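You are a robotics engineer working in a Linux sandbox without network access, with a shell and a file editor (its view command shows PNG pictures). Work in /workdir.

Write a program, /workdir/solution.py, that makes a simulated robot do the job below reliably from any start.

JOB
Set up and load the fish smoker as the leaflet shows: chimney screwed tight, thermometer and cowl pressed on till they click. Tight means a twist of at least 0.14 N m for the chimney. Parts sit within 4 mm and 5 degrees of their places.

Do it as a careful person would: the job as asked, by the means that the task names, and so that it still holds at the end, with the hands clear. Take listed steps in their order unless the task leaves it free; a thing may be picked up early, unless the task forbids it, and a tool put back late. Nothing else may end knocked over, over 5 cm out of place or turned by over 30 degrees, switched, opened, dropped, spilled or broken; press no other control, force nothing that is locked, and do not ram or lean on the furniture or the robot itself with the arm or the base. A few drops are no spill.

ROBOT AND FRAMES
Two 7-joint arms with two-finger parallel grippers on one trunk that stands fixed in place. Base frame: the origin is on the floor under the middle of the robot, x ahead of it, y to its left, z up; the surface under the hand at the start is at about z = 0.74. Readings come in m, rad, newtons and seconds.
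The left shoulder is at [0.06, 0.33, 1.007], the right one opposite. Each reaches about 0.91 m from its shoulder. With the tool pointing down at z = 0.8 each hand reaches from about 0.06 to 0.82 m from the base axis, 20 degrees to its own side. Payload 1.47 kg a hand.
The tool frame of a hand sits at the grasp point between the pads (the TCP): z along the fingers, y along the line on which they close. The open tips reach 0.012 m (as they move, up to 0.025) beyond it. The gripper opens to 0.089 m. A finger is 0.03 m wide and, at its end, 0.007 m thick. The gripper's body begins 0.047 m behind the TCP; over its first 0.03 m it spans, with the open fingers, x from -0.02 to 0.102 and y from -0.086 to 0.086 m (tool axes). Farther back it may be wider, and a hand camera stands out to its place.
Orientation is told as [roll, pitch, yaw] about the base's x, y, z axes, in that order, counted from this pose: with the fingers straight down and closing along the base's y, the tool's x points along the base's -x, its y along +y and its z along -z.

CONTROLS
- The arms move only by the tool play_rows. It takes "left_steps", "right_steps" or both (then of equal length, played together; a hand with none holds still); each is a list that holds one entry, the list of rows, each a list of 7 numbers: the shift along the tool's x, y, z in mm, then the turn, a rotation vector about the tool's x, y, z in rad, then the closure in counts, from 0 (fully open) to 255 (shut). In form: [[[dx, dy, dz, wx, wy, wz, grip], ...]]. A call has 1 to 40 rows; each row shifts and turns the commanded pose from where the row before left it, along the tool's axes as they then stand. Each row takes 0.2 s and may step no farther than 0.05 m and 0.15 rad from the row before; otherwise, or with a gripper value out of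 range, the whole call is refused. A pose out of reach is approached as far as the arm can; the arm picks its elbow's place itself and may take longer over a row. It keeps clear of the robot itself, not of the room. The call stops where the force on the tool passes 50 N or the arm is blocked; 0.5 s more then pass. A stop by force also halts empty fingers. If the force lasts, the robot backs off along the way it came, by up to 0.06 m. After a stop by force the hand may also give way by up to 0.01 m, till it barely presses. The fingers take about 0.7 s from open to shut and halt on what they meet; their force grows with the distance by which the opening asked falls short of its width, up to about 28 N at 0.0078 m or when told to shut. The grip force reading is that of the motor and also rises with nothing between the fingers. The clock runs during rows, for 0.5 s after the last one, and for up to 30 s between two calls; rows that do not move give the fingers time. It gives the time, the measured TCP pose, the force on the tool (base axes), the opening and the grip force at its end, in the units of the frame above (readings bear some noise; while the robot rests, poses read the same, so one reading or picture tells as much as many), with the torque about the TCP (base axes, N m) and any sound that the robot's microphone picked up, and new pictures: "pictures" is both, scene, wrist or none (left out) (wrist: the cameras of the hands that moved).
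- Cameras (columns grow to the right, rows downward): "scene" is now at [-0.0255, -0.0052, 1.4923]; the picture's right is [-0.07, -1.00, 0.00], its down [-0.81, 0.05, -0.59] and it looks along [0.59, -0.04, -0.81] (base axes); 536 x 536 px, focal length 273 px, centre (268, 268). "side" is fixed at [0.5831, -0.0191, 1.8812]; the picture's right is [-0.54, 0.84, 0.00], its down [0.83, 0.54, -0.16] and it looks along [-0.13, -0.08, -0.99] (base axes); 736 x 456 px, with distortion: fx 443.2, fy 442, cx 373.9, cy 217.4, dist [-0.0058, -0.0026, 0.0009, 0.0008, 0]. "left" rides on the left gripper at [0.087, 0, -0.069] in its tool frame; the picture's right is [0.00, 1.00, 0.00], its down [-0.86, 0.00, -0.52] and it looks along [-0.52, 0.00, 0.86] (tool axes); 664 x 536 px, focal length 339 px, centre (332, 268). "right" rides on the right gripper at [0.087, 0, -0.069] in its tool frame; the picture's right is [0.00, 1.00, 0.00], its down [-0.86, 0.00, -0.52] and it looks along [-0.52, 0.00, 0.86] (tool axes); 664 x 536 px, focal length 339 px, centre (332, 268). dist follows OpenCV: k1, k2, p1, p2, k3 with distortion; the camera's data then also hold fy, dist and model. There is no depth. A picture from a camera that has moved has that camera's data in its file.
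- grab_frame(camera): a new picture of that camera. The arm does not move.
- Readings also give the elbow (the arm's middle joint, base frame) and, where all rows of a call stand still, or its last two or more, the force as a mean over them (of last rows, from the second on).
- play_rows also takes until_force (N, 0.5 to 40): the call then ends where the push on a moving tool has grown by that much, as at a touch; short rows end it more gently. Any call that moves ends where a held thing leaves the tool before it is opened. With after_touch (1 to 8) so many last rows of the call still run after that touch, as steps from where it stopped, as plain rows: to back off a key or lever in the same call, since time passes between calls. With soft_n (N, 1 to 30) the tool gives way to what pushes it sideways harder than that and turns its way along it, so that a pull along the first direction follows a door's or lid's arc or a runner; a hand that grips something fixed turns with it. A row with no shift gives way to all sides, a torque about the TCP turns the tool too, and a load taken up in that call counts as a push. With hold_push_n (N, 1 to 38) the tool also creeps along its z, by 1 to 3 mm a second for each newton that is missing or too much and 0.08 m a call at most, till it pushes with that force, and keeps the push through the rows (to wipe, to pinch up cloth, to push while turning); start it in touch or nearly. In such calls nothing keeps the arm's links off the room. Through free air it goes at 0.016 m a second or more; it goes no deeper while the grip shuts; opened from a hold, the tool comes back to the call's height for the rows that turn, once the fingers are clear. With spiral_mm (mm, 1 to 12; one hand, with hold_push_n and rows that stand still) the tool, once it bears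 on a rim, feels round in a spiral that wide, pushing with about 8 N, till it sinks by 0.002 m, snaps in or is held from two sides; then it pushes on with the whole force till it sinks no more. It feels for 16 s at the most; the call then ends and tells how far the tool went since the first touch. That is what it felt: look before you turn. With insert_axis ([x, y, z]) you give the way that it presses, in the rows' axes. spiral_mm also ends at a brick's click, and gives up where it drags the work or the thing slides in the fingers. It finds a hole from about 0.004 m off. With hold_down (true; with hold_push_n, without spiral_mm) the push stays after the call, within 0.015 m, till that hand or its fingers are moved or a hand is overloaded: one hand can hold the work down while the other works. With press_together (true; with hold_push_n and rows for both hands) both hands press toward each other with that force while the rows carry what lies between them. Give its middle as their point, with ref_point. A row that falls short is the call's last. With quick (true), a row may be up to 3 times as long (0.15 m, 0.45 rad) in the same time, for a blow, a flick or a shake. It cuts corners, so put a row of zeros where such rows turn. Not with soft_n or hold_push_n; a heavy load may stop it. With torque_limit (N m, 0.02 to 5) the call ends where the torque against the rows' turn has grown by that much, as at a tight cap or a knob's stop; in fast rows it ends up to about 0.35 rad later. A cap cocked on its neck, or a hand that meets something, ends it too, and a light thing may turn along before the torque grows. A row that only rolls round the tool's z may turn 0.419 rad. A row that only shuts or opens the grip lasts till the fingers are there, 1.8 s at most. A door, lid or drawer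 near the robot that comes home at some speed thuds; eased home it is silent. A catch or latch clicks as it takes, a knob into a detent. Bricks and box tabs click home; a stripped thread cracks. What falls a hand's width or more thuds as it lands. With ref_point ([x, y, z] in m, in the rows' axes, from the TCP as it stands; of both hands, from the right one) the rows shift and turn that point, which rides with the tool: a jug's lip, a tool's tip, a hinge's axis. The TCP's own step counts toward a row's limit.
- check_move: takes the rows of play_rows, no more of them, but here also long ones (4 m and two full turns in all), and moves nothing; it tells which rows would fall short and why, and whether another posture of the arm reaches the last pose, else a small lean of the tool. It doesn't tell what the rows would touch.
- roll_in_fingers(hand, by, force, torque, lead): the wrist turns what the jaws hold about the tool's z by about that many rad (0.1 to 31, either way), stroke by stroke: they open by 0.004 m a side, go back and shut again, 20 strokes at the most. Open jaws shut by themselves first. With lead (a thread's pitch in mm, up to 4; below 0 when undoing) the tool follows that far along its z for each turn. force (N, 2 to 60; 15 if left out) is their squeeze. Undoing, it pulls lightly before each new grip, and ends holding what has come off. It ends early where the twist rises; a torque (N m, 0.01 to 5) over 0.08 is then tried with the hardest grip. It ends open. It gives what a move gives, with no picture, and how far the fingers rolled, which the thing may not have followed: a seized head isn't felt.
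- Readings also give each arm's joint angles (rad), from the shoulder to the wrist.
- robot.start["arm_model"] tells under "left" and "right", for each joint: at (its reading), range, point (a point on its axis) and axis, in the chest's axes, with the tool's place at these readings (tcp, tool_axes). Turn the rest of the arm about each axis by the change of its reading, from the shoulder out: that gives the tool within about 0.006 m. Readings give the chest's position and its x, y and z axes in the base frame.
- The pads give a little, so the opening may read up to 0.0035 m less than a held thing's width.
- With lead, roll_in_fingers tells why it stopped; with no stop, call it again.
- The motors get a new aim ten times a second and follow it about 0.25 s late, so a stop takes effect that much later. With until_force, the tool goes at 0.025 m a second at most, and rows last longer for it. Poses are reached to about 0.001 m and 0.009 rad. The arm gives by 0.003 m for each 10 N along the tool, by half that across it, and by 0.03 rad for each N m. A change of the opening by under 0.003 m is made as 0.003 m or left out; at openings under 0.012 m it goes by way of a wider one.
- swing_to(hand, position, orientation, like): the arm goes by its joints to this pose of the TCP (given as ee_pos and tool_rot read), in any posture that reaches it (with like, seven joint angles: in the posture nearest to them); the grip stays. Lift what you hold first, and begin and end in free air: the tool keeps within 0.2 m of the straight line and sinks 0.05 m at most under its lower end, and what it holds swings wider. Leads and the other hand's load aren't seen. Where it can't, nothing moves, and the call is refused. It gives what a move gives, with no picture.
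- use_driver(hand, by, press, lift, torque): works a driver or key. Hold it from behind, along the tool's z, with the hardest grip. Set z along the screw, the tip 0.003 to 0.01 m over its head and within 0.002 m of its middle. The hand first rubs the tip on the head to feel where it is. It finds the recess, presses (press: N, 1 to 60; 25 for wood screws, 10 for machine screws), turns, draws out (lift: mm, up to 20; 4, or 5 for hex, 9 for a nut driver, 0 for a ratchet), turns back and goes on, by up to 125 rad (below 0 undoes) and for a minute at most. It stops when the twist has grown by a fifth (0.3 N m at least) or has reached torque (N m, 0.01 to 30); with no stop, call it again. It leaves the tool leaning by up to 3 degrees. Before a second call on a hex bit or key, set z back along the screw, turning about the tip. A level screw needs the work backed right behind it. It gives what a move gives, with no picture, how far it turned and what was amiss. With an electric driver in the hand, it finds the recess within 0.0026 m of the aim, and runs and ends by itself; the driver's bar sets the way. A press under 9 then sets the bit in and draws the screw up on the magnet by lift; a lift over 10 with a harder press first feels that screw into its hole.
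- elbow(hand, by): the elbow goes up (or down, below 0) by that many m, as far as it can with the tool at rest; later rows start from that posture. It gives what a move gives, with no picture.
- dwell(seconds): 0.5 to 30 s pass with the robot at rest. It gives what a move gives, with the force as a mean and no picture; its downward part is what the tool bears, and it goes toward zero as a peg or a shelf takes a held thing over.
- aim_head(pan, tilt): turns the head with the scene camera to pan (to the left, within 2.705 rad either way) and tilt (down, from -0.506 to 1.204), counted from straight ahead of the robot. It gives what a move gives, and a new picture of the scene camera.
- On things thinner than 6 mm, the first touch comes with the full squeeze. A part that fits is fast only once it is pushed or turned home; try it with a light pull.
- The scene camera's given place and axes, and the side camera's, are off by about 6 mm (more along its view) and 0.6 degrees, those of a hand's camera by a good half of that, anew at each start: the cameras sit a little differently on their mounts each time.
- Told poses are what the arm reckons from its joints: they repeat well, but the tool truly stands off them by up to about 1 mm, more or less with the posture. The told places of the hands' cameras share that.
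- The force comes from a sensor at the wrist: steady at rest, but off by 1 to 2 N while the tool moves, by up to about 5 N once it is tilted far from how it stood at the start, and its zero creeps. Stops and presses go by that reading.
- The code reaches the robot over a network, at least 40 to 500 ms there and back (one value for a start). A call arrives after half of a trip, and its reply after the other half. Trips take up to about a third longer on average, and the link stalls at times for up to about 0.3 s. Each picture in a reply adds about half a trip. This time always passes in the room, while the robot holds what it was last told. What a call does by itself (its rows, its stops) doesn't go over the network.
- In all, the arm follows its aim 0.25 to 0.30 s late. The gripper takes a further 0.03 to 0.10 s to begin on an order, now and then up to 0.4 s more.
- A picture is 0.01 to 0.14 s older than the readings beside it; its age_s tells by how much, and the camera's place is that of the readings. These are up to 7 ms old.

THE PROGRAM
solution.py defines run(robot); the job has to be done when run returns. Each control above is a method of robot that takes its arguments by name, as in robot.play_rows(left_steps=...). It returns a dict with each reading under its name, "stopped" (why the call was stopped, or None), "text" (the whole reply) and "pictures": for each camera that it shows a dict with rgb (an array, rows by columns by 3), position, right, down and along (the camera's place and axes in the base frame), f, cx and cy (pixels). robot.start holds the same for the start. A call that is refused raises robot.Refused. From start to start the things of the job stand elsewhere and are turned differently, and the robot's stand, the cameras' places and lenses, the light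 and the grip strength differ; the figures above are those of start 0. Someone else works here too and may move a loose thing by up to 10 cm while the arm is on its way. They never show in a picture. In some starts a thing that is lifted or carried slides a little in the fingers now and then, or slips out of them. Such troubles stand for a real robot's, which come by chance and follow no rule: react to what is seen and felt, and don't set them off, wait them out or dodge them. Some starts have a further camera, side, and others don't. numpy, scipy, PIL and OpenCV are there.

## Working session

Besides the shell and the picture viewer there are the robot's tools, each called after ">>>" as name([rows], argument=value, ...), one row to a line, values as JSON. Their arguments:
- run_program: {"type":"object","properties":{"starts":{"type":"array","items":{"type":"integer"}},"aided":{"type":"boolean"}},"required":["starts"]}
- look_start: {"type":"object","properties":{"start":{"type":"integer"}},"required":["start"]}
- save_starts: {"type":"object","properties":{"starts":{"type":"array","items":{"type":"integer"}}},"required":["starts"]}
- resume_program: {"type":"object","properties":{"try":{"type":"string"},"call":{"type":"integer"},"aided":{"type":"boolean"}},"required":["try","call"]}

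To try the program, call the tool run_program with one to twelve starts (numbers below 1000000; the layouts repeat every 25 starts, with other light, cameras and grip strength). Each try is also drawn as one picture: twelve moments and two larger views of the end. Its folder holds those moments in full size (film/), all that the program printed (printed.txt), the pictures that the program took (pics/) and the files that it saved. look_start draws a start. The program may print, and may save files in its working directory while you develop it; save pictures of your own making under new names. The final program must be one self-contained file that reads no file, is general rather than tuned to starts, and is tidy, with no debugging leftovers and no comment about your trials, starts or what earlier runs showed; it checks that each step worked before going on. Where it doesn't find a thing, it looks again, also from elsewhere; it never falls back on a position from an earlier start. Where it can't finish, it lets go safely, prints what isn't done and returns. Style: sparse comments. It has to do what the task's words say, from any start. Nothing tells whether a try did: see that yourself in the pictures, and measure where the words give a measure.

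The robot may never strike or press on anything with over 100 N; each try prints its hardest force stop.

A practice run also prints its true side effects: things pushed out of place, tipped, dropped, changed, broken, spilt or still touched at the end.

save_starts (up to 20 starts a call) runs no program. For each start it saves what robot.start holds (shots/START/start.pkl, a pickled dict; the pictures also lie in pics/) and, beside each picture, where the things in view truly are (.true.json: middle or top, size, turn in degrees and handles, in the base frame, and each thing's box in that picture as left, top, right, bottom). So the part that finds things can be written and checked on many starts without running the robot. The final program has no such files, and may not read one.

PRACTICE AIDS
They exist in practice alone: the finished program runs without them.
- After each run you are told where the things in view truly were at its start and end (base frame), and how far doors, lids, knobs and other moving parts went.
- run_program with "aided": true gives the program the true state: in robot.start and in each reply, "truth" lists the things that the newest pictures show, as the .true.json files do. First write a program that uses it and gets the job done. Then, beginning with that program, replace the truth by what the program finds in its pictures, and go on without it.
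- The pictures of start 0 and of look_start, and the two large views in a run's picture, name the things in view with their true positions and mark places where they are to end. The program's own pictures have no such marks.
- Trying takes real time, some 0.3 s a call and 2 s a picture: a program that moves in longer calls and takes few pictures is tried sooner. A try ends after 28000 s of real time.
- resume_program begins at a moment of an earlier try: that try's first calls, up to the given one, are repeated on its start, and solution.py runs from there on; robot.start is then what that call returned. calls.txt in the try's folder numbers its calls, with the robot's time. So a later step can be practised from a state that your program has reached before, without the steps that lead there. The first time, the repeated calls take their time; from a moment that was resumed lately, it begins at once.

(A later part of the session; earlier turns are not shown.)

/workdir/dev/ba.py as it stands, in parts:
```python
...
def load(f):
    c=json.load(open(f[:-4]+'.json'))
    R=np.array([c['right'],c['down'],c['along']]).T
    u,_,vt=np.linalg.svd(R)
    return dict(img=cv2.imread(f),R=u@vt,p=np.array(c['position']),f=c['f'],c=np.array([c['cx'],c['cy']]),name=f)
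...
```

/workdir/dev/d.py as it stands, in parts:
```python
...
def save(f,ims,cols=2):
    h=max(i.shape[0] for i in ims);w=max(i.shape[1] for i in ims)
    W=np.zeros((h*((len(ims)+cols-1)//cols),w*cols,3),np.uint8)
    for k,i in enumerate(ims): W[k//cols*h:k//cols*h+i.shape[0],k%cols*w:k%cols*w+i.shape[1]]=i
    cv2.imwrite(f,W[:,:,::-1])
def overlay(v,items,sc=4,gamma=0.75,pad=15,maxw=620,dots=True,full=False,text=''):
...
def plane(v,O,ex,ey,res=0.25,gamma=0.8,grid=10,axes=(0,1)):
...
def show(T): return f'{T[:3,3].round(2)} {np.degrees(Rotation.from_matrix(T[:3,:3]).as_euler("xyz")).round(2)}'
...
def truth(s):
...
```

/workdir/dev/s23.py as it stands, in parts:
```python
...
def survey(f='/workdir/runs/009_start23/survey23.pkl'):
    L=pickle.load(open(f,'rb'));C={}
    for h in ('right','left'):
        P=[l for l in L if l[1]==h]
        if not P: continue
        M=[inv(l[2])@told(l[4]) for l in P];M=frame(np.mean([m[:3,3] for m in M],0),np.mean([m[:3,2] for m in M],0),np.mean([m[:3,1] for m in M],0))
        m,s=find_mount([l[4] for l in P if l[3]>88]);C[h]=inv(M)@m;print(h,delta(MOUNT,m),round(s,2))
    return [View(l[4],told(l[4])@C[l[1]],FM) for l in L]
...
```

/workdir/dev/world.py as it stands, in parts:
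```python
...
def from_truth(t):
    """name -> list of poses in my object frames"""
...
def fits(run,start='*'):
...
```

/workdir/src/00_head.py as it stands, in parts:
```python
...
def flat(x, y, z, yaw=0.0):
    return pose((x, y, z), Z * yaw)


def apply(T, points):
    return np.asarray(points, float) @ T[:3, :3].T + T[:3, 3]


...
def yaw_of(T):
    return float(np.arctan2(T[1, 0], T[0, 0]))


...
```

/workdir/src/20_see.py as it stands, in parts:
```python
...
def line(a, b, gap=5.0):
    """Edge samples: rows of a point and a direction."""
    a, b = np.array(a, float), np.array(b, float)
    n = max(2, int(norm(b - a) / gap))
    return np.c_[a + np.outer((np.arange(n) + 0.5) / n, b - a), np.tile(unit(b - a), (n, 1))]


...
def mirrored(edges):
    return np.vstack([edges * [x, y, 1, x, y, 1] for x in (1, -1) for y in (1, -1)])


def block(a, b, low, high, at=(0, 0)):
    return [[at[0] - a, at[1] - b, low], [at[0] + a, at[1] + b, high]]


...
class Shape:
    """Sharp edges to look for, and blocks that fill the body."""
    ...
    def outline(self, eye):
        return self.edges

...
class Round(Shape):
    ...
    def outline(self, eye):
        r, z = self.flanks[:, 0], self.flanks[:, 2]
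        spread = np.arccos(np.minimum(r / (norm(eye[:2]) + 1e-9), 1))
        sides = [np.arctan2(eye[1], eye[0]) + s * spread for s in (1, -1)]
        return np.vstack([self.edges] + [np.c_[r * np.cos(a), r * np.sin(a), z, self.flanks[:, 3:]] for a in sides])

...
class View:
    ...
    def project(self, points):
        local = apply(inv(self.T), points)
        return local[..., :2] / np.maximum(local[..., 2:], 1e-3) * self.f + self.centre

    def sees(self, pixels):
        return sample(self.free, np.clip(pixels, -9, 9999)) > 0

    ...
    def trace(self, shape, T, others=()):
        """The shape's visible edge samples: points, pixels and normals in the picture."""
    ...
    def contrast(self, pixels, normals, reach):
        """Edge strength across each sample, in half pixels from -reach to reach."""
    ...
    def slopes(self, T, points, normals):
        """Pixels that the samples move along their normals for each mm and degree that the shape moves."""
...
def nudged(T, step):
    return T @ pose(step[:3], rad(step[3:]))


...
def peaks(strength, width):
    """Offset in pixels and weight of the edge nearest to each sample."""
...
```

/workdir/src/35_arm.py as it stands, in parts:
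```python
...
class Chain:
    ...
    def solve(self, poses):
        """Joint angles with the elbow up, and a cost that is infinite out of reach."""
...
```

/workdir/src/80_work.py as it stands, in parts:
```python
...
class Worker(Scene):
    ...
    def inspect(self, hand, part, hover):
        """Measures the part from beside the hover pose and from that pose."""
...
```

```bash
cd /workdir && cat dev/world.py dev/t1.py dev/d.py dev/s23.py; tail -60 runs/014_start10/printed.txt; ls runs/014_start10 | head -100
```

```text
from d import *
def from_truth(t):
    """name -> list of poses in my object frames"""
    out={}
    for n,l in t.items():
        for u in l:
            c=np.array(u['centre'])*1000;y=rad(u['yaw']);z=u['foot_top_z'][0]*1000
            if n in('thermometer','chimney','chimney cowl'):
                a=rad(u['tilt']);T=pose(c,Z*y)@pose(turn=Y*a)
            elif 'rod' in n and n!='rod stand': T=flat(c[0],c[1],840.5,y)
            elif n=='drip plate': T=flat(c[0],c[1],c[2]-13,y)
            else: T=flat(c[0],c[1],z,y)
            out.setdefault(n,[]).append(T)
    return out
class Fake:
    def __init__(s,start): s.start=start
def fences(box):
    x,y=box[:2,3]
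    return [(Shape([line((0,0,0),(1,0,0))],[[[0,-330,-50],[200,330,290]]]),pose((x+125,y,740),Y*np.arctan(0.45))),
            (Shape([line((0,0,0),(1,0,0))],[[[-900,-200,0],[900,0,900]]]),pose((x,y-550,740)))]
def job_of(s):
    st=pickle.load(open(f'/workdir/shots/{s}/start.pkl','rb'));J=Scene(Fake(st));P=from_truth(truth(s))
    for p in J.parts:
        if P.get(p.name): p.set(P[p.name].pop(0),None)
    R=J.sprats+J.salmon;c=np.mean([r.pose[:3,3] for r in R],0)
    J.stand.set(flat(c[0],c[1],740,yaw_of(R[0].pose)),None)
    J.fences=fences(J.box.pose)
    for h in J.hands:
        J.state[h.name+'_ee_pos']=h.rest[:3,3]/1000;J.state[h.name+'_tool_rot']=Rotation.from_matrix(h.rest[:3,:3]@DOWN).as_euler('xyz')
    return J
def lean_of(g): return int(round(np.degrees(np.arccos(np.clip(-g.pose[2,2],-1,1)))))*(1 if g.pose[2,0]>=-1e-6 else -1)
SH={'fire box':'BOX','wood chip pan':'PAN','drip plate':'PLATE','smoke chamber':'CHAMBER','sprat rod':'SPRATS','salmon rod':'SALMON','smoker lid':'LID','chimney':'CHIMNEY','thermometer':'THERMOMETER','chimney cowl':'COWL','rod stand':'STAND','board':'BOARD'}
def fits(run,start='*'):
    out={}
    with open(glob.glob(f'/workdir/runs/{run:03d}_start{start}/fits.pkl')[0],'rb') as f:
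        while True:
            try: n,kind,name,T0,T,score,vs,others=pickle.load(f)
            except EOFError: return out
            V=[]
            for png,VT,ff,c,free,*loads in vs:
                rgb=cv2.imdecode(png,1);V.append(View({'rgb':rgb,'f':ff,'cx':c[0]+.5,'cy':c[1]+.5},VT,np.unpackbits(free)[:rgb.shape[0]*rgb.shape[1]].reshape(rgb.shape[:2]),[(globals()[SH[a]],b) for a,b in (loads[0] if loads else [])]))
            out[n]=dict(kind=kind,name=name,shape=globals()[SH[name]],T0=T0,T=T,score=score,views=V,others=[(globals()[SH[a]],b) for a,b in others])
from world import *
from s23 import survey
V=survey();F=fits(14,10)
def zoom(v,p,w=60,h=60,sc=6):
    c=v.project(np.array(p,float)).astype(int);x0,y0=max(c[0]-w,0),max(c[1]-h,0)
    return cv2.resize((255*(v.rgb[y0:y0+2*h,x0:x0+2*w]/255)**0.7).astype(np.uint8),None,fx=sc,fy=sc,interpolation=cv2.INTER_CUBIC)
T=flat(537.4,229.6,840.5,rad(-86.2))
ims=[zoom(V[35],apply(T,(0,-58,0)),80,80,3),zoom(V[30],apply(T,(0,-58,0)),40,40,6),zoom(V[30],apply(T,(0,0,10)),40,40,6),zoom(V[31],apply(T,(0,0,10)),40,40,6)]
f=F[46];ims+=[zoom(f['views'][0],apply(f['T'],(0,s*58,0)),48,48,5) for s in (1,-1)]
f=F[44];ims+=[zoom(f['views'][0],apply(f['T'],(0,s*58,0)),48,48,5) for s in (1,-1)]
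save('/tmp/a.png',ims,4)
import sys,glob,json,pickle,os,time
for _f in sorted(glob.glob('/workdir/src/*.py')): exec(compile(open(_f).read(),_f,'exec'))
np.set_printoptions(precision=2,suppress=True,linewidth=200)
def told(c):
    return frame(np.array(c['position'])*1000,c['along'],c['down'])
def loadpic(f):
    c=json.load(open(f[:-4]+'.json'));c['rgb']=cv2.imread(f)[:,:,::-1].copy();return c
def save(f,ims,cols=2):
    h=max(i.shape[0] for i in ims);w=max(i.shape[1] for i in ims)
    W=np.zeros((h*((len(ims)+cols-1)//cols),w*cols,3),np.uint8)
    for k,i in enumerate(ims): W[k//cols*h:k//cols*h+i.shape[0],k%cols*w:k%cols*w+i.shape[1]]=i
    cv2.imwrite(f,W[:,:,::-1])
def overlay(v,items,sc=4,gamma=0.75,pad=15,maxw=620,dots=True,full=False,text=''):
    P=[v.trace(s,T)[1] for s,T in items];uv=np.vstack(P)
    if not len(uv) and not full: return np.zeros((5,5,3),np.uint8)
    lo=np.zeros(2,int) if full else np.maximum(uv.min(0)-pad,0).astype(int);hi=np.array(v.rgb.shape[1::-1]) if full else (uv.max(0)+pad).astype(int)
    im=v.rgb[lo[1]:hi[1],lo[0]:hi[0]];sc=min(sc,maxw/max(im.shape[1],im.shape[0]*1.2))
    im=cv2.resize((255*(im/255.)**gamma).astype(np.uint8),None,fx=sc,fy=sc,interpolation=cv2.INTER_CUBIC if sc>1 else cv2.INTER_AREA)
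    if dots:
      for k,p in enumerate(P):
        for q in ((p-lo+0.5)*sc-0.5): cv2.circle(im,tuple(np.round(q*8).astype(int)),8,[(255,0,0),(0,255,0),(255,0,255),(255,255,0)][k%4],-1,cv2.LINE_AA,3)
    if text: cv2.putText(im,text,(3,13),0,0.45,(255,255,0),1,cv2.LINE_AA)
    return im
def plane(v,O,ex,ey,res=0.25,gamma=0.8,grid=10,axes=(0,1)):
    a=np.arange(ex[0],ex[1],res);b=np.arange(ey[1],ey[0],-res)
    A,B=np.meshgrid(a,b);P=np.zeros(A.shape+(3,));P[...,axes[0]]=A;P[...,axes[1]]=B
    uv=v.project(apply(O,P)).astype(np.float32)
    im=cv2.remap(v.rgb,uv[...,0],uv[...,1],cv2.INTER_CUBIC);im=(255*(im/255.)**gamma).astype(np.uint8)
    if grid:
        o=im.copy()
        for g in range(int(np.ceil(ex[0]/grid))*grid,int(ex[1])+1,grid):
            x=int(round((g-ex[0])/res));cv2.line(o,(x,0),(x,o.shape[0]),(0,255,0),1)
            for i in (im,o): cv2.putText(i,str(g),(x+1,10),0,0.33,(255,0,0))
        for g in range(int(np.ceil(ey[0]/grid))*grid,int(ey[1])+1,grid):
            y=int(round((ey[1]-g)/res));cv2.line(o,(0,y),(o.shape[1],y),(0,255,0),1)
            for i in (im,o): cv2.putText(i,str(g),(1,y-1),0,0.33,(255,0,0))
        im=cv2.addWeighted(im,0.75,o,0.25,0)
    return im
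def show(T): return f'{T[:3,3].round(2)} {np.degrees(Rotation.from_matrix(T[:3,:3]).as_euler("xyz")).round(2)}'
def delta(A,B):
    D=inv(A)@B;return np.r_[D[:3,3],np.degrees(rotvec(D))]
FM=np.ones((536,664),np.uint8)
for sx in (1,-1):
    cv2.fillPoly(FM,[np.array([[332+sx*(x-332),y] for x,y in [(0,536),(0,470),(50,455),(140,320),(195,318),(225,400),(195,500),(332,500),(332,536)]],np.int32)],0)
def fitdims(views,make,d,free,T,spread,mounts=None,widths=(2.5,2,1.5,1,1,0.8),verbose=True):
    """joint pose, dims (and camera mount) fit"""
    d=dict(d);spread=np.array(spread,float);C=np.eye(4);T0=[v.T.copy() for v in views];d0=dict(d)
    for w in widths:
        S=make(**d);A=[];b=[];m=[]
        S2=[make(**{**d,f:d[f]+0.01}) for f in free]
        for v in views:
            pts,pix,n=v.trace(S,T)
            if not len(pts): continue
            eye=apply(inv(T),v.eye);E=S.outline(eye)[:,:3]
            idx=np.array([np.argmin(((E-p)**2).sum(1)) for p in pts])
            J=v.slopes(T,pts,n)
            JD=[]
            for s in S2:
                E2=s.outline(eye)[:,:3]
                if len(E2)!=len(E): JD.append(np.zeros(len(pts)));continue
                JD.append((J[:,:3]*(E2[idx]-E[idx])/0.01).sum(1))
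            JM=-v.slopes(v.T,apply(inv(v.T)@T,pts),n) if mounts else np.zeros((len(pts),6))
            o,me=peaks(v.contrast(pix,n,int(2*w+2)),w)
            A.append(np.column_stack([J,JM]+JD));b.append(o);m.append(me)
        A=np.vstack(A);b=np.concatenate(b);m=np.concatenate(m)
        st=np.r_[0.1/(spread+1e-4)**2,np.full(6,1e-3),np.full(len(free),0.05)];x=np.zeros(A.shape[1])
        for _ in range(6):
            W=A.T*m/(1+((b-A@x)/(0.5*w))**2);x=np.linalg.solve(W@A+np.diag(st),W@b)
        T=nudged(T,x[:6]);C=nudged(C,x[6:12])
        for v,t in zip(views,T0): v.T=t@C
        for f,e in zip(free,x[12:]): d[f]+=e
    if verbose:
        print(show(T),'score',m.mean().round(3),'med',np.median(np.abs(b)).round(2),{f:round(float(d[f]),2) for f in free})
        if mounts: print('mount change',delta(np.eye(4),C))
    return T,d,C
from scipy.optimize import least_squares
def collect(views,S,Ts,w=1.0):
    obs=[]
    for v,T in zip(views,Ts):
        pts,pix,n=v.trace(S,T);E=S.outline(apply(inv(T),v.eye))[:,:3]
        idx=np.array([np.argmin(((E-p)**2).sum(1)) for p in pts])
        o,me=peaks(v.contrast(pix,n,4),w);obs.append((idx,pix+n*o[:,None],n,np.sqrt(me)))
    return obs
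def truth(s):
    out={}
    for c in ('side','scene','left','right'):
        f=f'/workdir/shots/{s}/pics/000_{c}.true.json'
        if os.path.exists(f):
            for t in json.load(open(f))['things']:
                l=out.setdefault(t['name'],[])
                if not any(t['centre']==u['centre'] for u in l): l.append(t)
    return out
from d import *
import d as dd
def survey(f='/workdir/runs/009_start23/survey23.pkl'):
    L=pickle.load(open(f,'rb'));C={}
    for h in ('right','left'):
        P=[l for l in L if l[1]==h]
        if not P: continue
        M=[inv(l[2])@told(l[4]) for l in P];M=frame(np.mean([m[:3,3] for m in M],0),np.mean([m[:3,2] for m in M],0),np.mean([m[:3,1] for m in M],0))
        m,s=find_mount([l[4] for l in P if l[3]>88]);C[h]=inv(M)@m;print(h,delta(MOUNT,m),round(s,2))
    return [View(l[4],told(l[4])@C[l[1]],FM) for l in L]
def cage(a,b,lo,hi,at=(0,0),gap=3,c=0.0):
    return np.vstack([oblong(a,b,hi,c,gap),oblong(a,b,lo,c,gap),uprights(a,b,lo+c,hi-c,gap)])+[*at,0,0,0,0]
156 misfit chamber [0.8 0.3]
172 25 fit sprat [-0.2  0.9 -1.9  1.7 -0.2 -0.1] 0.69
181 grip sprat left 6.0 26.0 lean 17 [0.2 0.2 0.7] [-0.1  0.3  0.4  2.1 -0.4  0.5  0.5]
186 26 held sprat [ 0.1 -0.7 -0.1 -1.2 -0.1 -0. ] 0.71
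186 27 fit chamber [ 1.7 -2.4 -0.9 -0.3 -0.  -0.1] 0.66
188 28 held sprat [-0.  -0.2 -1.1 -0.9  0.  -0.1] 0.68
188 29 fit chamber [ 0.1  0.4 -1.  -0.3 -0.1 -0.2] 0.57
194 down sprat [-0.2  0.1  1.7] [0.1 0.6 0.6] stopped in row 15 (left hand): the force
197 30 fit sprat [ 0.1  0.2 -0.4 -0.5 -3.4 -0.6] 0.59
197 misfit sprat [1.3 3.5]
204 31 fit sprat [ 0.1  0.7 -1.2  2.7 -0.8 -0.2] 0.68
214 grip sprat left 6.0 26.9 lean 17 [0.3 1.1 0.8] [-0.3  0.2  0.5  2.2 -0.3  0.5  0.5]
218 32 held sprat [-0.1 -1.  -2.5 -2.1  0.1  0.1] 0.71
218 33 fit chamber [-0.2 -0.3 -0.8 -0.3  0.1  0.2] 0.67
221 34 held sprat [-0.  -0.2 -0.9 -0.6 -0.   0. ] 0.7
221 35 fit chamber [ 0.2  0.2 -0.8 -0.3 -0.1 -0. ] 0.6
226 down sprat [ 0.6 -0.7  1.3] [0.3 0.1 0.4] stopped in row 14 (left hand): the force
229 36 fit sprat [ 0.4 -0.   0.3  0.2  0.  -0.1] 0.66
229 misfit sprat [2.  0.3]
236 37 fit sprat [-0.2 -0.  -2.8  1.4 -0.5 -0.1] 0.65
245 grip sprat left 6.0 26.5 lean 2 [ 0.1 -0.1  0.2] [-0.4  0.4  0.6  1.9 -0.3  0.9  0.3]
250 38 held sprat [-0.  -2.3 -2.6 -3.3  0.1 -0.2] 0.62
250 39 fit chamber [-0.3  0.1 -0.8 -0.3  0.  -0. ] 0.65
253 40 held sprat [-0.1  0.7  1.5  0.6  0.2  0.2] 0.61
253 41 fit chamber [-0.2  0.1 -0.9 -0.3  0.2  0. ] 0.57
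256 down sprat [ 0.3 -0.4  9.3] [-0.5  0.8  1.4] stopped in row 7 (left hand): the force 
261 down sprat [0.8 0.6 0.2] [-0.3 -0.2  0.7] stopped in row 15 (left hand): the force
264 42 fit sprat [-0.7  0.2 -1.3 -1.   3.1  0. ] 0.59
264 misfit sprat [1.9 3.5]
271 43 fit sprat [ 0.3  0.  -2.4  2.  -0.9 -0. ] 0.66
281 grip sprat left 6.0 27.0 lean 2 [0.1 0.3 0.6] [-0.5  0.4  0.6  1.9 -0.3  0.9  0.2]
285 44 held sprat [ 0.1  1.9  0.7 -0.1 -0.3 -0. ] 0.63
285 45 fit chamber [ 0.5 -0.1 -0.8 -0.2  0.  -0.1] 0.62
288 46 held sprat [ 0.  -1.3 -1.3 -0.3 -0.1 -0.1] 0.61
288 47 fit chamber [-0.  -0.1 -0.8 -0.4 -0.   0.1] 0.57
291 down sprat [ 0.4  0.  10.3] [-0.3  0.4  0.7] stopped in row 8 (left hand): the force 
295 down sprat [-0.4  0.8 10.4] [-0.2 -0.3  0.5] stopped in row 6 (left hand): the force 
298 down sprat [ 0.2 -1.   9.5] [0.7 0.  0.7] stopped in row 7 (left hand): the force 
301 down sprat [-1.9 -0.3 10.5] [0.5 0.6 0.4] stopped in row 6 (left hand): the force 
305 down sprat [1.5 0.6 7.1] [ 0.4  0.6 -0.8] stopped in row 9 (left hand): the force 
Traceback (most recent call last):
  File "solution.py", line 1049, in run
    for R,ix in((J.sprats,(0,2,3,5)),(J.salmon,(1,4))): group(R,J.chamber,[flat(SLOTS[i],0,101.5) for i in ix])
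                                                        ~~~~~^^^^^^^^^^^^^^^^^^^^^^^^^^^^^^^^^^^^^^^^^^^^^^^^^^
  File "solution.py", line 1046, in group
    for p in (P if P[0].base else J.share(P,base,places)): do(p)
                                                           ~~^^^
  File "solution.py", line 1044, in do
    J.put(J.pick(p));_ckpt(J,p.name.replace(' ','_'))
    ~~~~~^^^^^^^^^^^
  File "solution.py", line 959, in put
    self.lower(hand, self.bring(hand))
    ~~~~~~~~~~^^^^^^^^^^^^^^^^^^^^^^^^
  File "solution.py", line 955, in lower
    raise Trouble(f"the {part.name} does not go down into its place")
<run_path>.Trouble: the sprat rod does not go down into its place
calls.txt
ck_027_wood_chip_pan.pkl
ck_046_wood_chip_pan.pkl
ck_065_drip_plate.pkl
ck_084_smoke_chamber.pkl
ck_104_sprat_rod.pkl
ck_123_sprat_rod.pkl
ck_144_sprat_rod.pkl
f001_fit_pan.jpg
f002_held_pan.jpg
f003_fit_box.jpg
f004_held_pan.jpg
f005_fit_box.jpg
f006_fit_pan.jpg
f007_fit_pan.jpg
f008_held_pan.jpg
f009_fit_box.jpg
f010_held_pan.jpg
f011_fit_box.jpg
f012_fit_pan.jpg
f013_fit_plate.jpg
f014_held_plate.jpg
f015_fit_box.jpg
f016_held_plate.jpg
f017_fit_box.jpg
f018_fit_plate.jpg
f019_fit_chamber.jpg
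f020_held_chamber.jpg
f021_fit_box.jpg
f022_held_chamber.jpg
f023_fit_box.jpg
f024_fit_chamber.jpg
f025_fit_sprat.jpg
f026_held_sprat.jpg
f027_fit_chamber.jpg
f028_held_sprat.jpg
f029_fit_chamber.jpg
f030_fit_sprat.jpg
f031_fit_sprat.jpg
f032_held_sprat.jpg
f033_fit_chamber.jpg
f034_held_sprat.jpg
f035_fit_chamber.jpg
f036_fit_sprat.jpg
f037_fit_sprat.jpg
f038_held_sprat.jpg
f039_fit_chamber.jpg
f040_held_sprat.jpg
f041_fit_chamber.jpg
f042_fit_sprat.jpg
f043_fit_sprat.jpg
f044_held_sprat.jpg
f045_fit_chamber.jpg
f046_held_sprat.jpg
f047_fit_chamber.jpg
film
film.png
fits.pkl
moves.txt
pics
printed.txt
solution.py
```

View /workdir/start0/pics/000_scene.png

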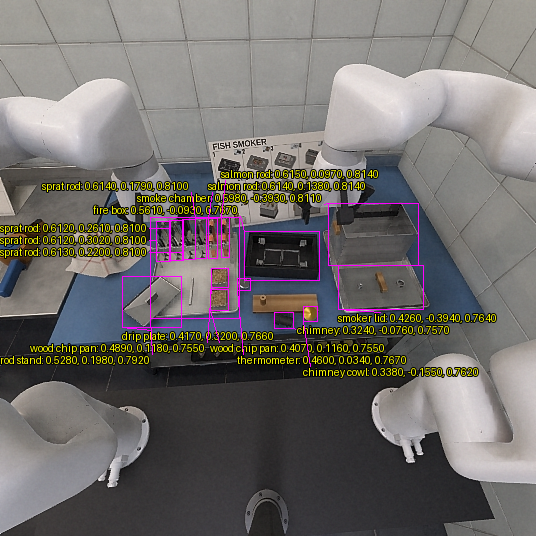

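```bash
cd /workdir && python dev/mont.py /tmp/a.png 2 0.8 0 runs/014_start10/f043_fit_sprat.jpg runs/014_start10/f044_held_sprat.jpg runs/014_start10/f046_held_sprat.jpg runs/014_start10/f047_fit_chamber.jpg; cat dev/mont.py; cat shots/10/pics/000_scene.true.json | python -c "
import json,sys
for t in json.load(sys.stdin)['things']: print(t)"
```

```text
import sys,glob
from PIL import Image, ImageDraw
# usage: mont.py out cols scale rot files...
out,cols,sc,rot=sys.argv[1],int(sys.argv[2]),float(sys.argv[3]),int(sys.argv[4])
fs=sys.argv[5:]
ims=[Image.open(f).convert('RGB').rotate(rot) for f in fs]
w=int(max(i.width for i in ims)*sc);h=int(max(i.height for i in ims)*sc)
W=Image.new('RGB',(w*cols,h*((len(ims)+cols-1)//cols)))
for i,im in enumerate(ims):
    im=im.resize((int(im.width*sc),int(im.height*sc)),Image.LANCZOS)
    ImageDraw.Draw(im).text((3,3),fs[i].split('/')[-1],fill=(255,255,0))
    W.paste(im,((i%cols)*w,(i//cols)*h))
W.save(out)
{'name': 'fire box', 'centre': [0.527, -0.091, 0.767], 'size': [0.238, 0.158, 0.055], 'yaw': -101.0, 'tilt': 0, 'foot_top_z': [0.74, 0.795], 'box': [248, 244, 311, 286]}
{'name': 'drip plate', 'centre': [0.433, 0.294, 0.765], 'size': [0.15, 0.1, 0.026], 'yaw': -105.0, 'tilt': 1, 'foot_top_z': [0.751, 0.78], 'box': [158, 278, 206, 307]}
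{'name': 'smoke chamber', 'centre': [0.621, -0.407, 0.811], 'size': [0.256, 0.146, 0.135], 'yaw': -90.0, 'tilt': 0, 'foot_top_z': [0.744, 0.879], 'box': [319, 211, 392, 261]}
{'name': 'wood chip pan', 'centre': [0.397, 0.123, 0.755], 'size': [0.05, 0.06, 0.023], 'yaw': -90.0, 'tilt': 0, 'foot_top_z': [0.744, 0.767], 'box': [220, 288, 234, 306]}
{'name': 'wood chip pan', 'centre': [0.489, 0.142, 0.755], 'size': [0.05, 0.06, 0.023], 'yaw': 90.0, 'tilt': 0, 'foot_top_z': [0.744, 0.767], 'box': [216, 269, 230, 285]}
{'name': 'sprat rod', 'centre': [0.604, 0.306, 0.81], 'size': [0.02, 0.134, 0.105], 'yaw': -90.0, 'tilt': 0, 'foot_top_z': [0.758, 0.863], 'box': [176, 232, 187, 265]}
{'name': 'salmon rod', 'centre': [0.604, 0.142, 0.814], 'size': [0.016, 0.134, 0.098], 'yaw': -90.0, 'tilt': 0, 'foot_top_z': [0.765, 0.863], 'box': [218, 230, 226, 263]}
{'name': 'sprat rod', 'centre': [0.604, 0.265, 0.81], 'size': [0.02, 0.134, 0.105], 'yaw': -90.0, 'tilt': 0, 'foot_top_z': [0.758, 0.863], 'box': [187, 232, 198, 265]}
{'name': 'sprat rod', 'centre': [0.604, 0.224, 0.81], 'size': [0.02, 0.134, 0.105], 'yaw': -90.0, 'tilt': 0, 'foot_top_z': [0.758, 0.863], 'box': [197, 231, 207, 264]}
{'name': 'salmon rod', 'centre': [0.604, 0.101, 0.814], 'size': [0.016, 0.134, 0.098], 'yaw': -90.0, 'tilt': 0, 'foot_top_z': [0.765, 0.863], 'box': [229, 229, 235, 262]}
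{'name': 'sprat rod', 'centre': [0.604, 0.183, 0.81], 'size': [0.02, 0.134, 0.105], 'yaw': -90.0, 'tilt': 0, 'foot_top_z': [0.758, 0.863], 'box': [208, 231, 218, 263]}
{'name': 'smoker lid', 'centre': [0.449, -0.406, 0.764], 'size': [0.23, 0.15, 0.04], 'yaw': -90.0, 'tilt': 0, 'foot_top_z': [0.744, 0.784], 'box': [328, 261, 396, 295]}
{'name': 'thermometer', 'centre': [0.376, -0.022, 0.778], 'size': [0.038, 0.038, 0.044], 'yaw': -90.0, 'tilt': 0, 'foot_top_z': [0.756, 0.8], 'box': [261, 289, 271, 300]}
{'name': 'chimney', 'centre': [0.376, -0.09, 0.778], 'size': [0.036, 0.034, 0.052], 'yaw': -90.0, 'tilt': 0, 'foot_top_z': [0.752, 0.804], 'box': [280, 288, 290, 302]}
{'name': 'chimney cowl', 'centre': [0.337, -0.193, 0.761], 'size': [0.042, 0.042, 0.029], 'yaw': -143.0, 'tilt': 22, 'foot_top_z': [0.739, 0.782], 'box': [307, 299, 320, 311]}
{'name': 'fittings holder', 'centre': [0.376, -0.09, 0.763], 'size': [0.2, 0.06, 0.046], 'yaw': -90.0, 'tilt': 0, 'foot_top_z': [0.74, 0.786], 'box': [257, 290, 311, 309]}
```

View /tmp/a.png

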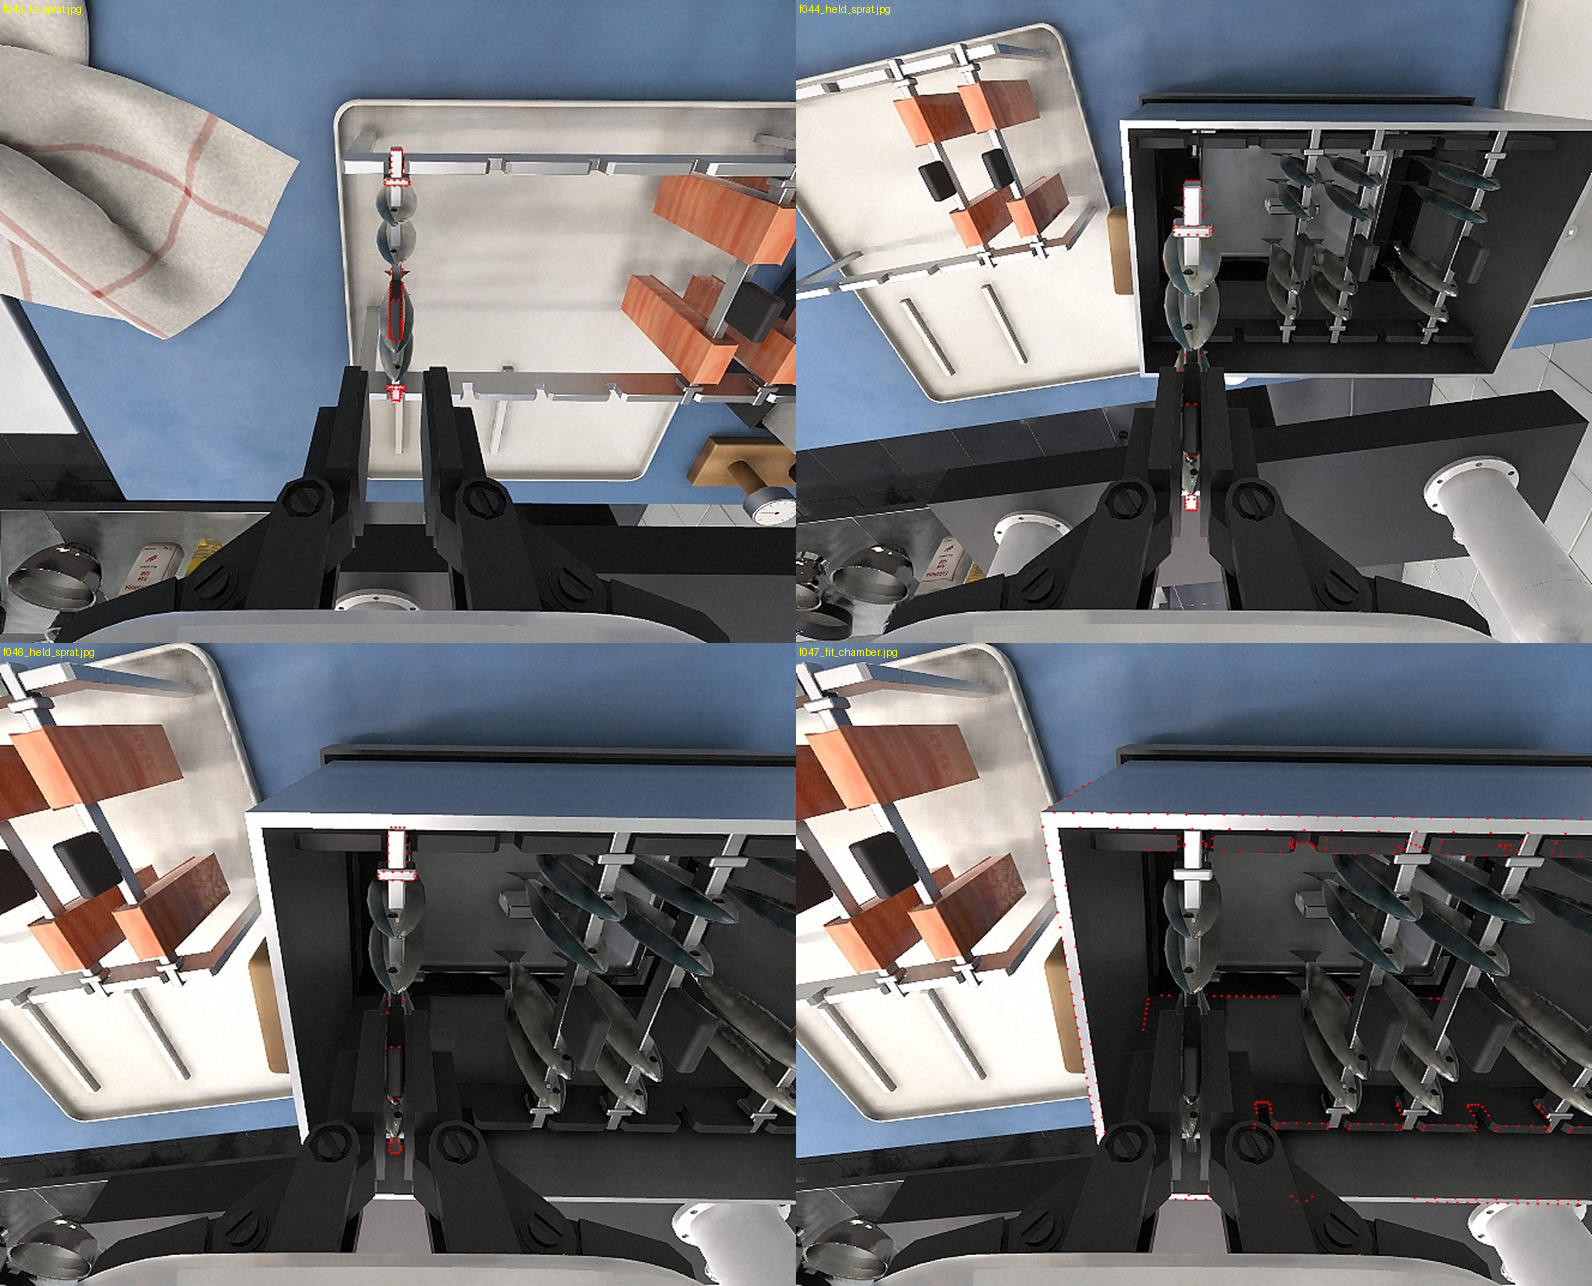

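```bash
cd /workdir/dev && cat > t1.py <<'E'
from world import *
from s23 import survey
V=survey()
P=from_truth(truth(23))
for T in P['sprat rod']+P['salmon rod']: print(show(T))
T=P['sprat rod'][0]
for i,v in enumerate(V):
    for k,T in enumerate(P['sprat rod']+P['salmon rod']):
        e=apply(inv(T),v.eye);px=v.project(apply(T,[(0,-60,0),(0,0,15),(0,60,0)]))
        if norm(e)<210 and v.sees(px).any(): print(i,k,e.round(0),v.sees(px))
E
python t1.py
```

```text
right [-0.87  1.02 -1.06  0.03 -0.19  0.2 ] 0.85
left [ 1.85  0.29 -5.2  -0.25  0.29  0.27] 0.88
[530.  312.  840.5] [  0.   0. -86.]
[533.  271.  840.5] [  0.   0. -86.]
[536.  230.  840.5] [  0.   0. -86.]
[538.  189.  840.5] [  0.   0. -86.]
[541.  148.  840.5] [  0.   0. -86.]
[544.  107.  840.5] [  0.   0. -86.]
29 0 [  1. 102. 183.] [ True  True  True]
30 0 [-56.  -1. 169.] [ True  True  True]
30 1 [-97.  -1. 169.] [ True  True  True]
31 4 [ 56.  84. 182.] [ True  True  True]
31 5 [ 15.  84. 182.] [ True  True  True]
32 4 [ 97. -11. 169.] [ True  True  True]
32 5 [ 56. -11. 169.] [ True  True  True]
33 5 [  -1. -100.  183.] [ True  True  True]
34 0 [-26. -91. 170.] [ True  True  True]
34 1 [-68. -91. 170.] [ True  True  True]
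35 2 [ 50. -35.  93.] [ True False False]
35 3 [  9. -34.  93.] [ True False False]
35 4 [-33. -35.  93.] [ True False False]
35 5 [-74. -35.  93.] [ True False False]
36 1 [ -52. -118.   93.] [ True False False]
36 2 [ -93. -119.   93.] [ True False False]
36 3 [-134. -118.   93.] [ True False False]
37 4 [  94. -140.   92.] [ True False False]
```

```bash
cd /workdir/dev && cat > t1.py <<'E'
from world import *
from s23 import survey
V=survey()
P=from_truth(truth(23));R=P['sprat rod']+P['salmon rod']
def rod(tw=3,tl=11,tt=22.5,tz=21,cy=55,ct=1.5,cw=5.5,ch=5,bw=2.5,end=67,rz=2.5):
    E=[mirrored(line((bw,cy+3,rz),(bw,end-1,rz),1)),mirrored(line((0,end,rz),(bw-.7,end,rz),0.8)),
       mirrored(line((0,cy+ct,ch),(cw-1,cy+ct,ch),1)),mirrored(line((0,cy-ct,ch),(cw-1,cy-ct,ch),1)),mirrored(line((cw,cy-1,ch),(cw,cy+1,ch),1))]
    return Shape(E,[block(bw,end,-2.5,rz),block(2.7,10.7,0,22),*[block(cw,ct,-5,ch,(0,y)) for y in (cy,-cy)]])
ims=[]
for vi,k in((30,0),(30,1),(32,5),(32,4)):
    ims.append(plane(V[vi],R[k],(-75,75),(-20,35),0.125,axes=(1,2)))
for vi,k in((35,2),(35,4),(36,1),(36,2)):
    ims.append(plane(V[vi],R[k],(-75,75),(-20,35),0.125,axes=(1,2)))
save('/tmp/a.png',ims[:4],1)
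save('/tmp/b.png',[V[i].rgb for i in (29,30,35,36)],2)
E
python t1.py
```

```text
right [-0.87  1.02 -1.06  0.03 -0.19  0.2 ] 0.85
left [ 1.85  0.29 -5.2  -0.25  0.29  0.27] 0.88
```

View /tmp/a.png

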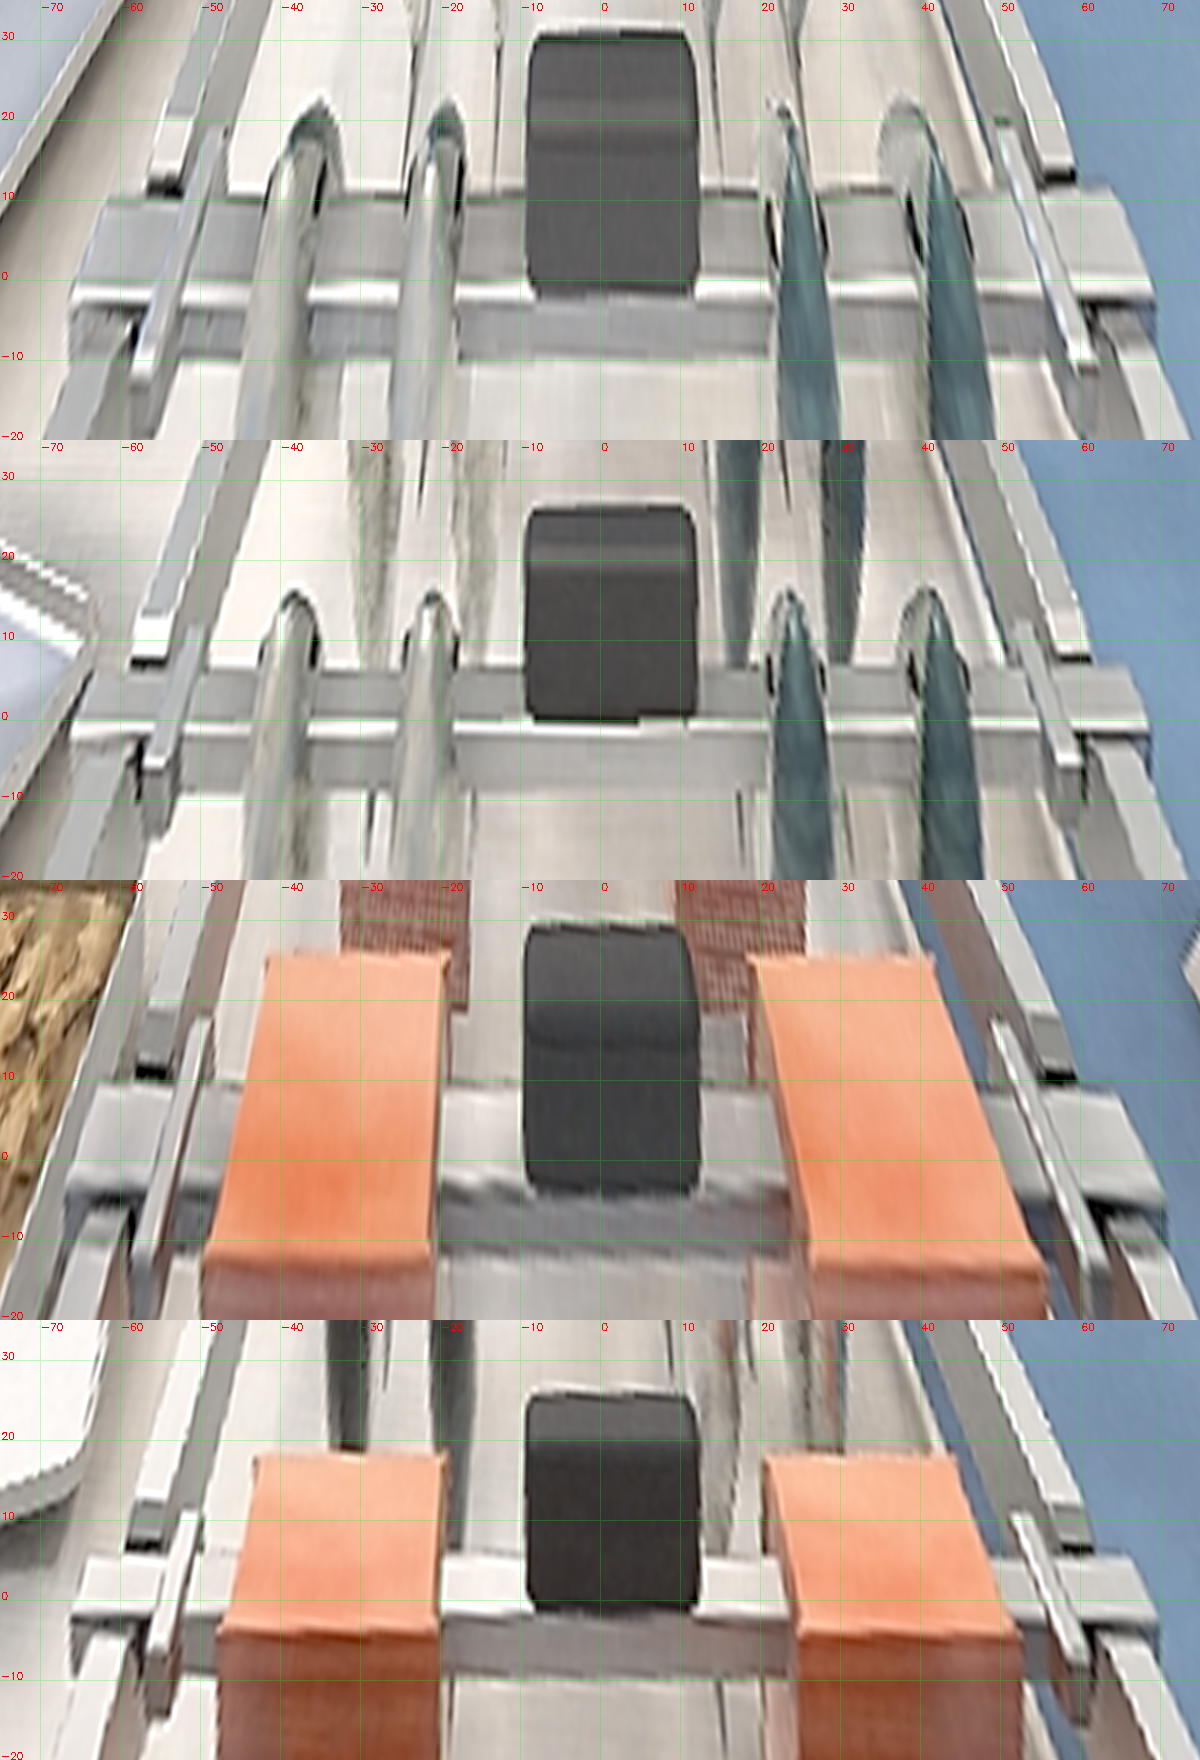

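```bash
cd /workdir/dev && cat >> world.py <<'E'
def jointdims(items,make,d,free,widths=(2,1.5,1.5,1,1,0.8,0.8),dim_stiff=0.05):
    """items: [views, T, spread, others]; shared dims, separate poses"""
    d=dict(d)
    for w in widths:
        S=make(**d);S2=[make(**{**d,f:d[f]+0.01}) for f in free];A=[];b=[];m=[];n6=6*len(items)
        for k,(views,T,spread,others) in enumerate(items):
            for v in views:
                pts,pix,n=v.trace(S,T,others)
                if not len(pts): continue
                eye=apply(inv(T),v.eye);E=S.outline(eye)[:,:3]
                idx=np.array([np.argmin(((E-p)**2).sum(1)) for p in pts]);J=v.slopes(T,pts,n)
                R=np.zeros((len(pts),n6+len(free)));R[:,6*k:6*k+6]=J
                for j,s in enumerate(S2):
                    E2=s.outline(eye)[:,:3]
                    if len(E2)==len(E): R[:,n6+j]=(J[:,:3]*(E2[idx]-E[idx])/0.01).sum(1)
                o,me=peaks(v.contrast(pix,n,int(2*w+2)),w);A.append(R);b.append(o);m.append(me)
        A=np.vstack(A);b=np.concatenate(b);m=np.concatenate(m)
        st=np.r_[np.concatenate([0.1/(np.array(i[2],float)+1e-4)**2 for i in items]),np.full(len(free),dim_stiff)];x=np.zeros(A.shape[1])
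        for _ in range(6):
            W=A.T*m/(1+((b-A@x)/(0.5*w))**2);x=np.linalg.solve(W@A+np.diag(st),W@b)
        for k,i in enumerate(items): i[1]=nudged(i[1],x[6*k:6*k+6])
        for f,e in zip(free,x[n6:]): d[f]+=e
    print('score',m.mean().round(3),'med',np.median(np.abs(b)).round(2),{f:round(float(d[f]),2) for f in free})
    return d
def seg(a,b,n): return line(a,b,norm(np.subtract(b,a))/(n+0.5))
E
cat > t1.py <<'E'
from world import *
from s23 import survey
V=survey();F=fits(14,10)
P=from_truth(truth(23));R=P['sprat rod']+P['salmon rod']
def rod(tw=2.7,tl=10.8,tt=22.5,co=56,ci=54,cw=6,ch=3,cl=-6,bw=2.5,end=67,top=1.7,bot=-6):
    E=[mirrored(seg((bw,58,top),(bw,end-1,top),5)),mirrored(seg((bw,12,top),(bw,19,top),3)),mirrored(seg((bw,12,bot),(bw,19,bot),3)),
       mirrored(seg((0,end,top),(bw-.7,end,top),2)),mirrored(seg((0,end,bot),(bw-.7,end,bot),2)),
       mirrored(seg((0,co,ch),(cw-1,co,ch),4)),mirrored(seg((0,ci,ch),(cw-1,ci,ch),4)),mirrored(seg((cw,54.3,ch),(cw,55.7,ch),2)),
       mirrored(seg((3,co,cl),(cw-.5,co,cl),2)),mirrored(seg((3,ci,cl),(cw-.5,ci,cl),2)),mirrored(seg((cw,55,cl+1),(cw,55,ch-1),3)),
       mirrored(seg((tw,0,tt),(tw,9,tt),4)),mirrored(seg((0,tl,tt),(2,tl,tt),2)),mirrored(seg((tw,tl,4),(tw,tl,20),5))]
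    return Shape(E,[block(bw,end,bot,top),block(tw,tl,0,tt),*[block(cw,(co-ci)/2,cl,ch,(0,s*(co+ci)/2)) for s in (1,-1)],*[block(8,14,-82,6,(0,y)) for y in (32,-32)]])
import inspect
d={k:p.default for k,p in inspect.signature(rod).parameters.items()}
items=[]
for k,T in enumerate(R):
    vs=[v for v in V[29:38] if norm(apply(inv(T),v.eye))<235]
    items.append([vs,T,(2,2,0.001,0.001,1,1),[]])
for i in (25,31,37,43):
    T=F[i]['T'];items.append([F[i]['views'],flat(T[0,3],T[1,3],840.5,yaw_of(T)),(2,2,0.001,0.001,1,1),[]])
for sub in (items[:6],items[6:],items):
    dd=jointdims(sub,rod,d,list(d))
for i in items: print(show(i[1]))
S=rod(**dd)
save('/tmp/a.png',[overlay(v,[(S,i[1])],sc=5,maxw=520) for i in (items[0],items[2],items[6],items[9]) for v in i[0][:3]],3)
E
python t1.py
```

```text
right [-0.87  1.02 -1.06  0.03 -0.19  0.2 ] 0.85
left [ 1.85  0.29 -5.2  -0.25  0.29  0.27] 0.88
score 0.503 med 0.5 {'tw': 2.86, 'tl': 10.02, 'tt': 21.74, 'co': 56.28, 'ci': 54.46, 'cw': 5.29, 'ch': 2.23, 'cl': -6.45, 'bw': 2.15, 'end': 67.09, 'top': 1.42, 'bot': -6.42}
score 0.737 med 0.2 {'tw': 2.93, 'tl': 9.95, 'tt': 20.29, 'co': 56.13, 'ci': 54.03, 'cw': 5.07, 'ch': -0.21, 'cl': -10.16, 'bw': 1.99, 'end': 66.96, 'top': -0.96, 'bot': -12.48}
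score 0.575 med 0.45 {'tw': 2.86, 'tl': 10.26, 'tt': 22.08, 'co': 55.89, 'ci': 53.64, 'cw': 5.15, 'ch': 2.23, 'cl': -5.42, 'bw': 2.12, 'end': 66.96, 'top': 1.34, 'bot': -6.19}
[531.43 311.15 840.51] [  0.    -0.   -86.13]
[534.06 270.4  840.5 ] [ -0.    -0.56 -86.16]
[536.81 229.68 840.5 ] [  0.    -0.78 -86.17]
[539.17 188.96 840.5 ] [ -0.    -2.76 -86.11]
[541.8  148.23 840.5 ] [ -0.     1.51 -86.08]
[544.7  107.51 840.5 ] [ -0.     0.8  -86.13]
[604.38 183.47 840.5 ] [  0.     0.48 -89.88]
[604.02 224.33 840.5 ] [ -0.     0.16 -89.84]
[603.95 265.36 840.5 ] [  0.    -0.07 -89.83]
[604.04 306.14 840.5 ] [  0.     0.54 -89.82]
```

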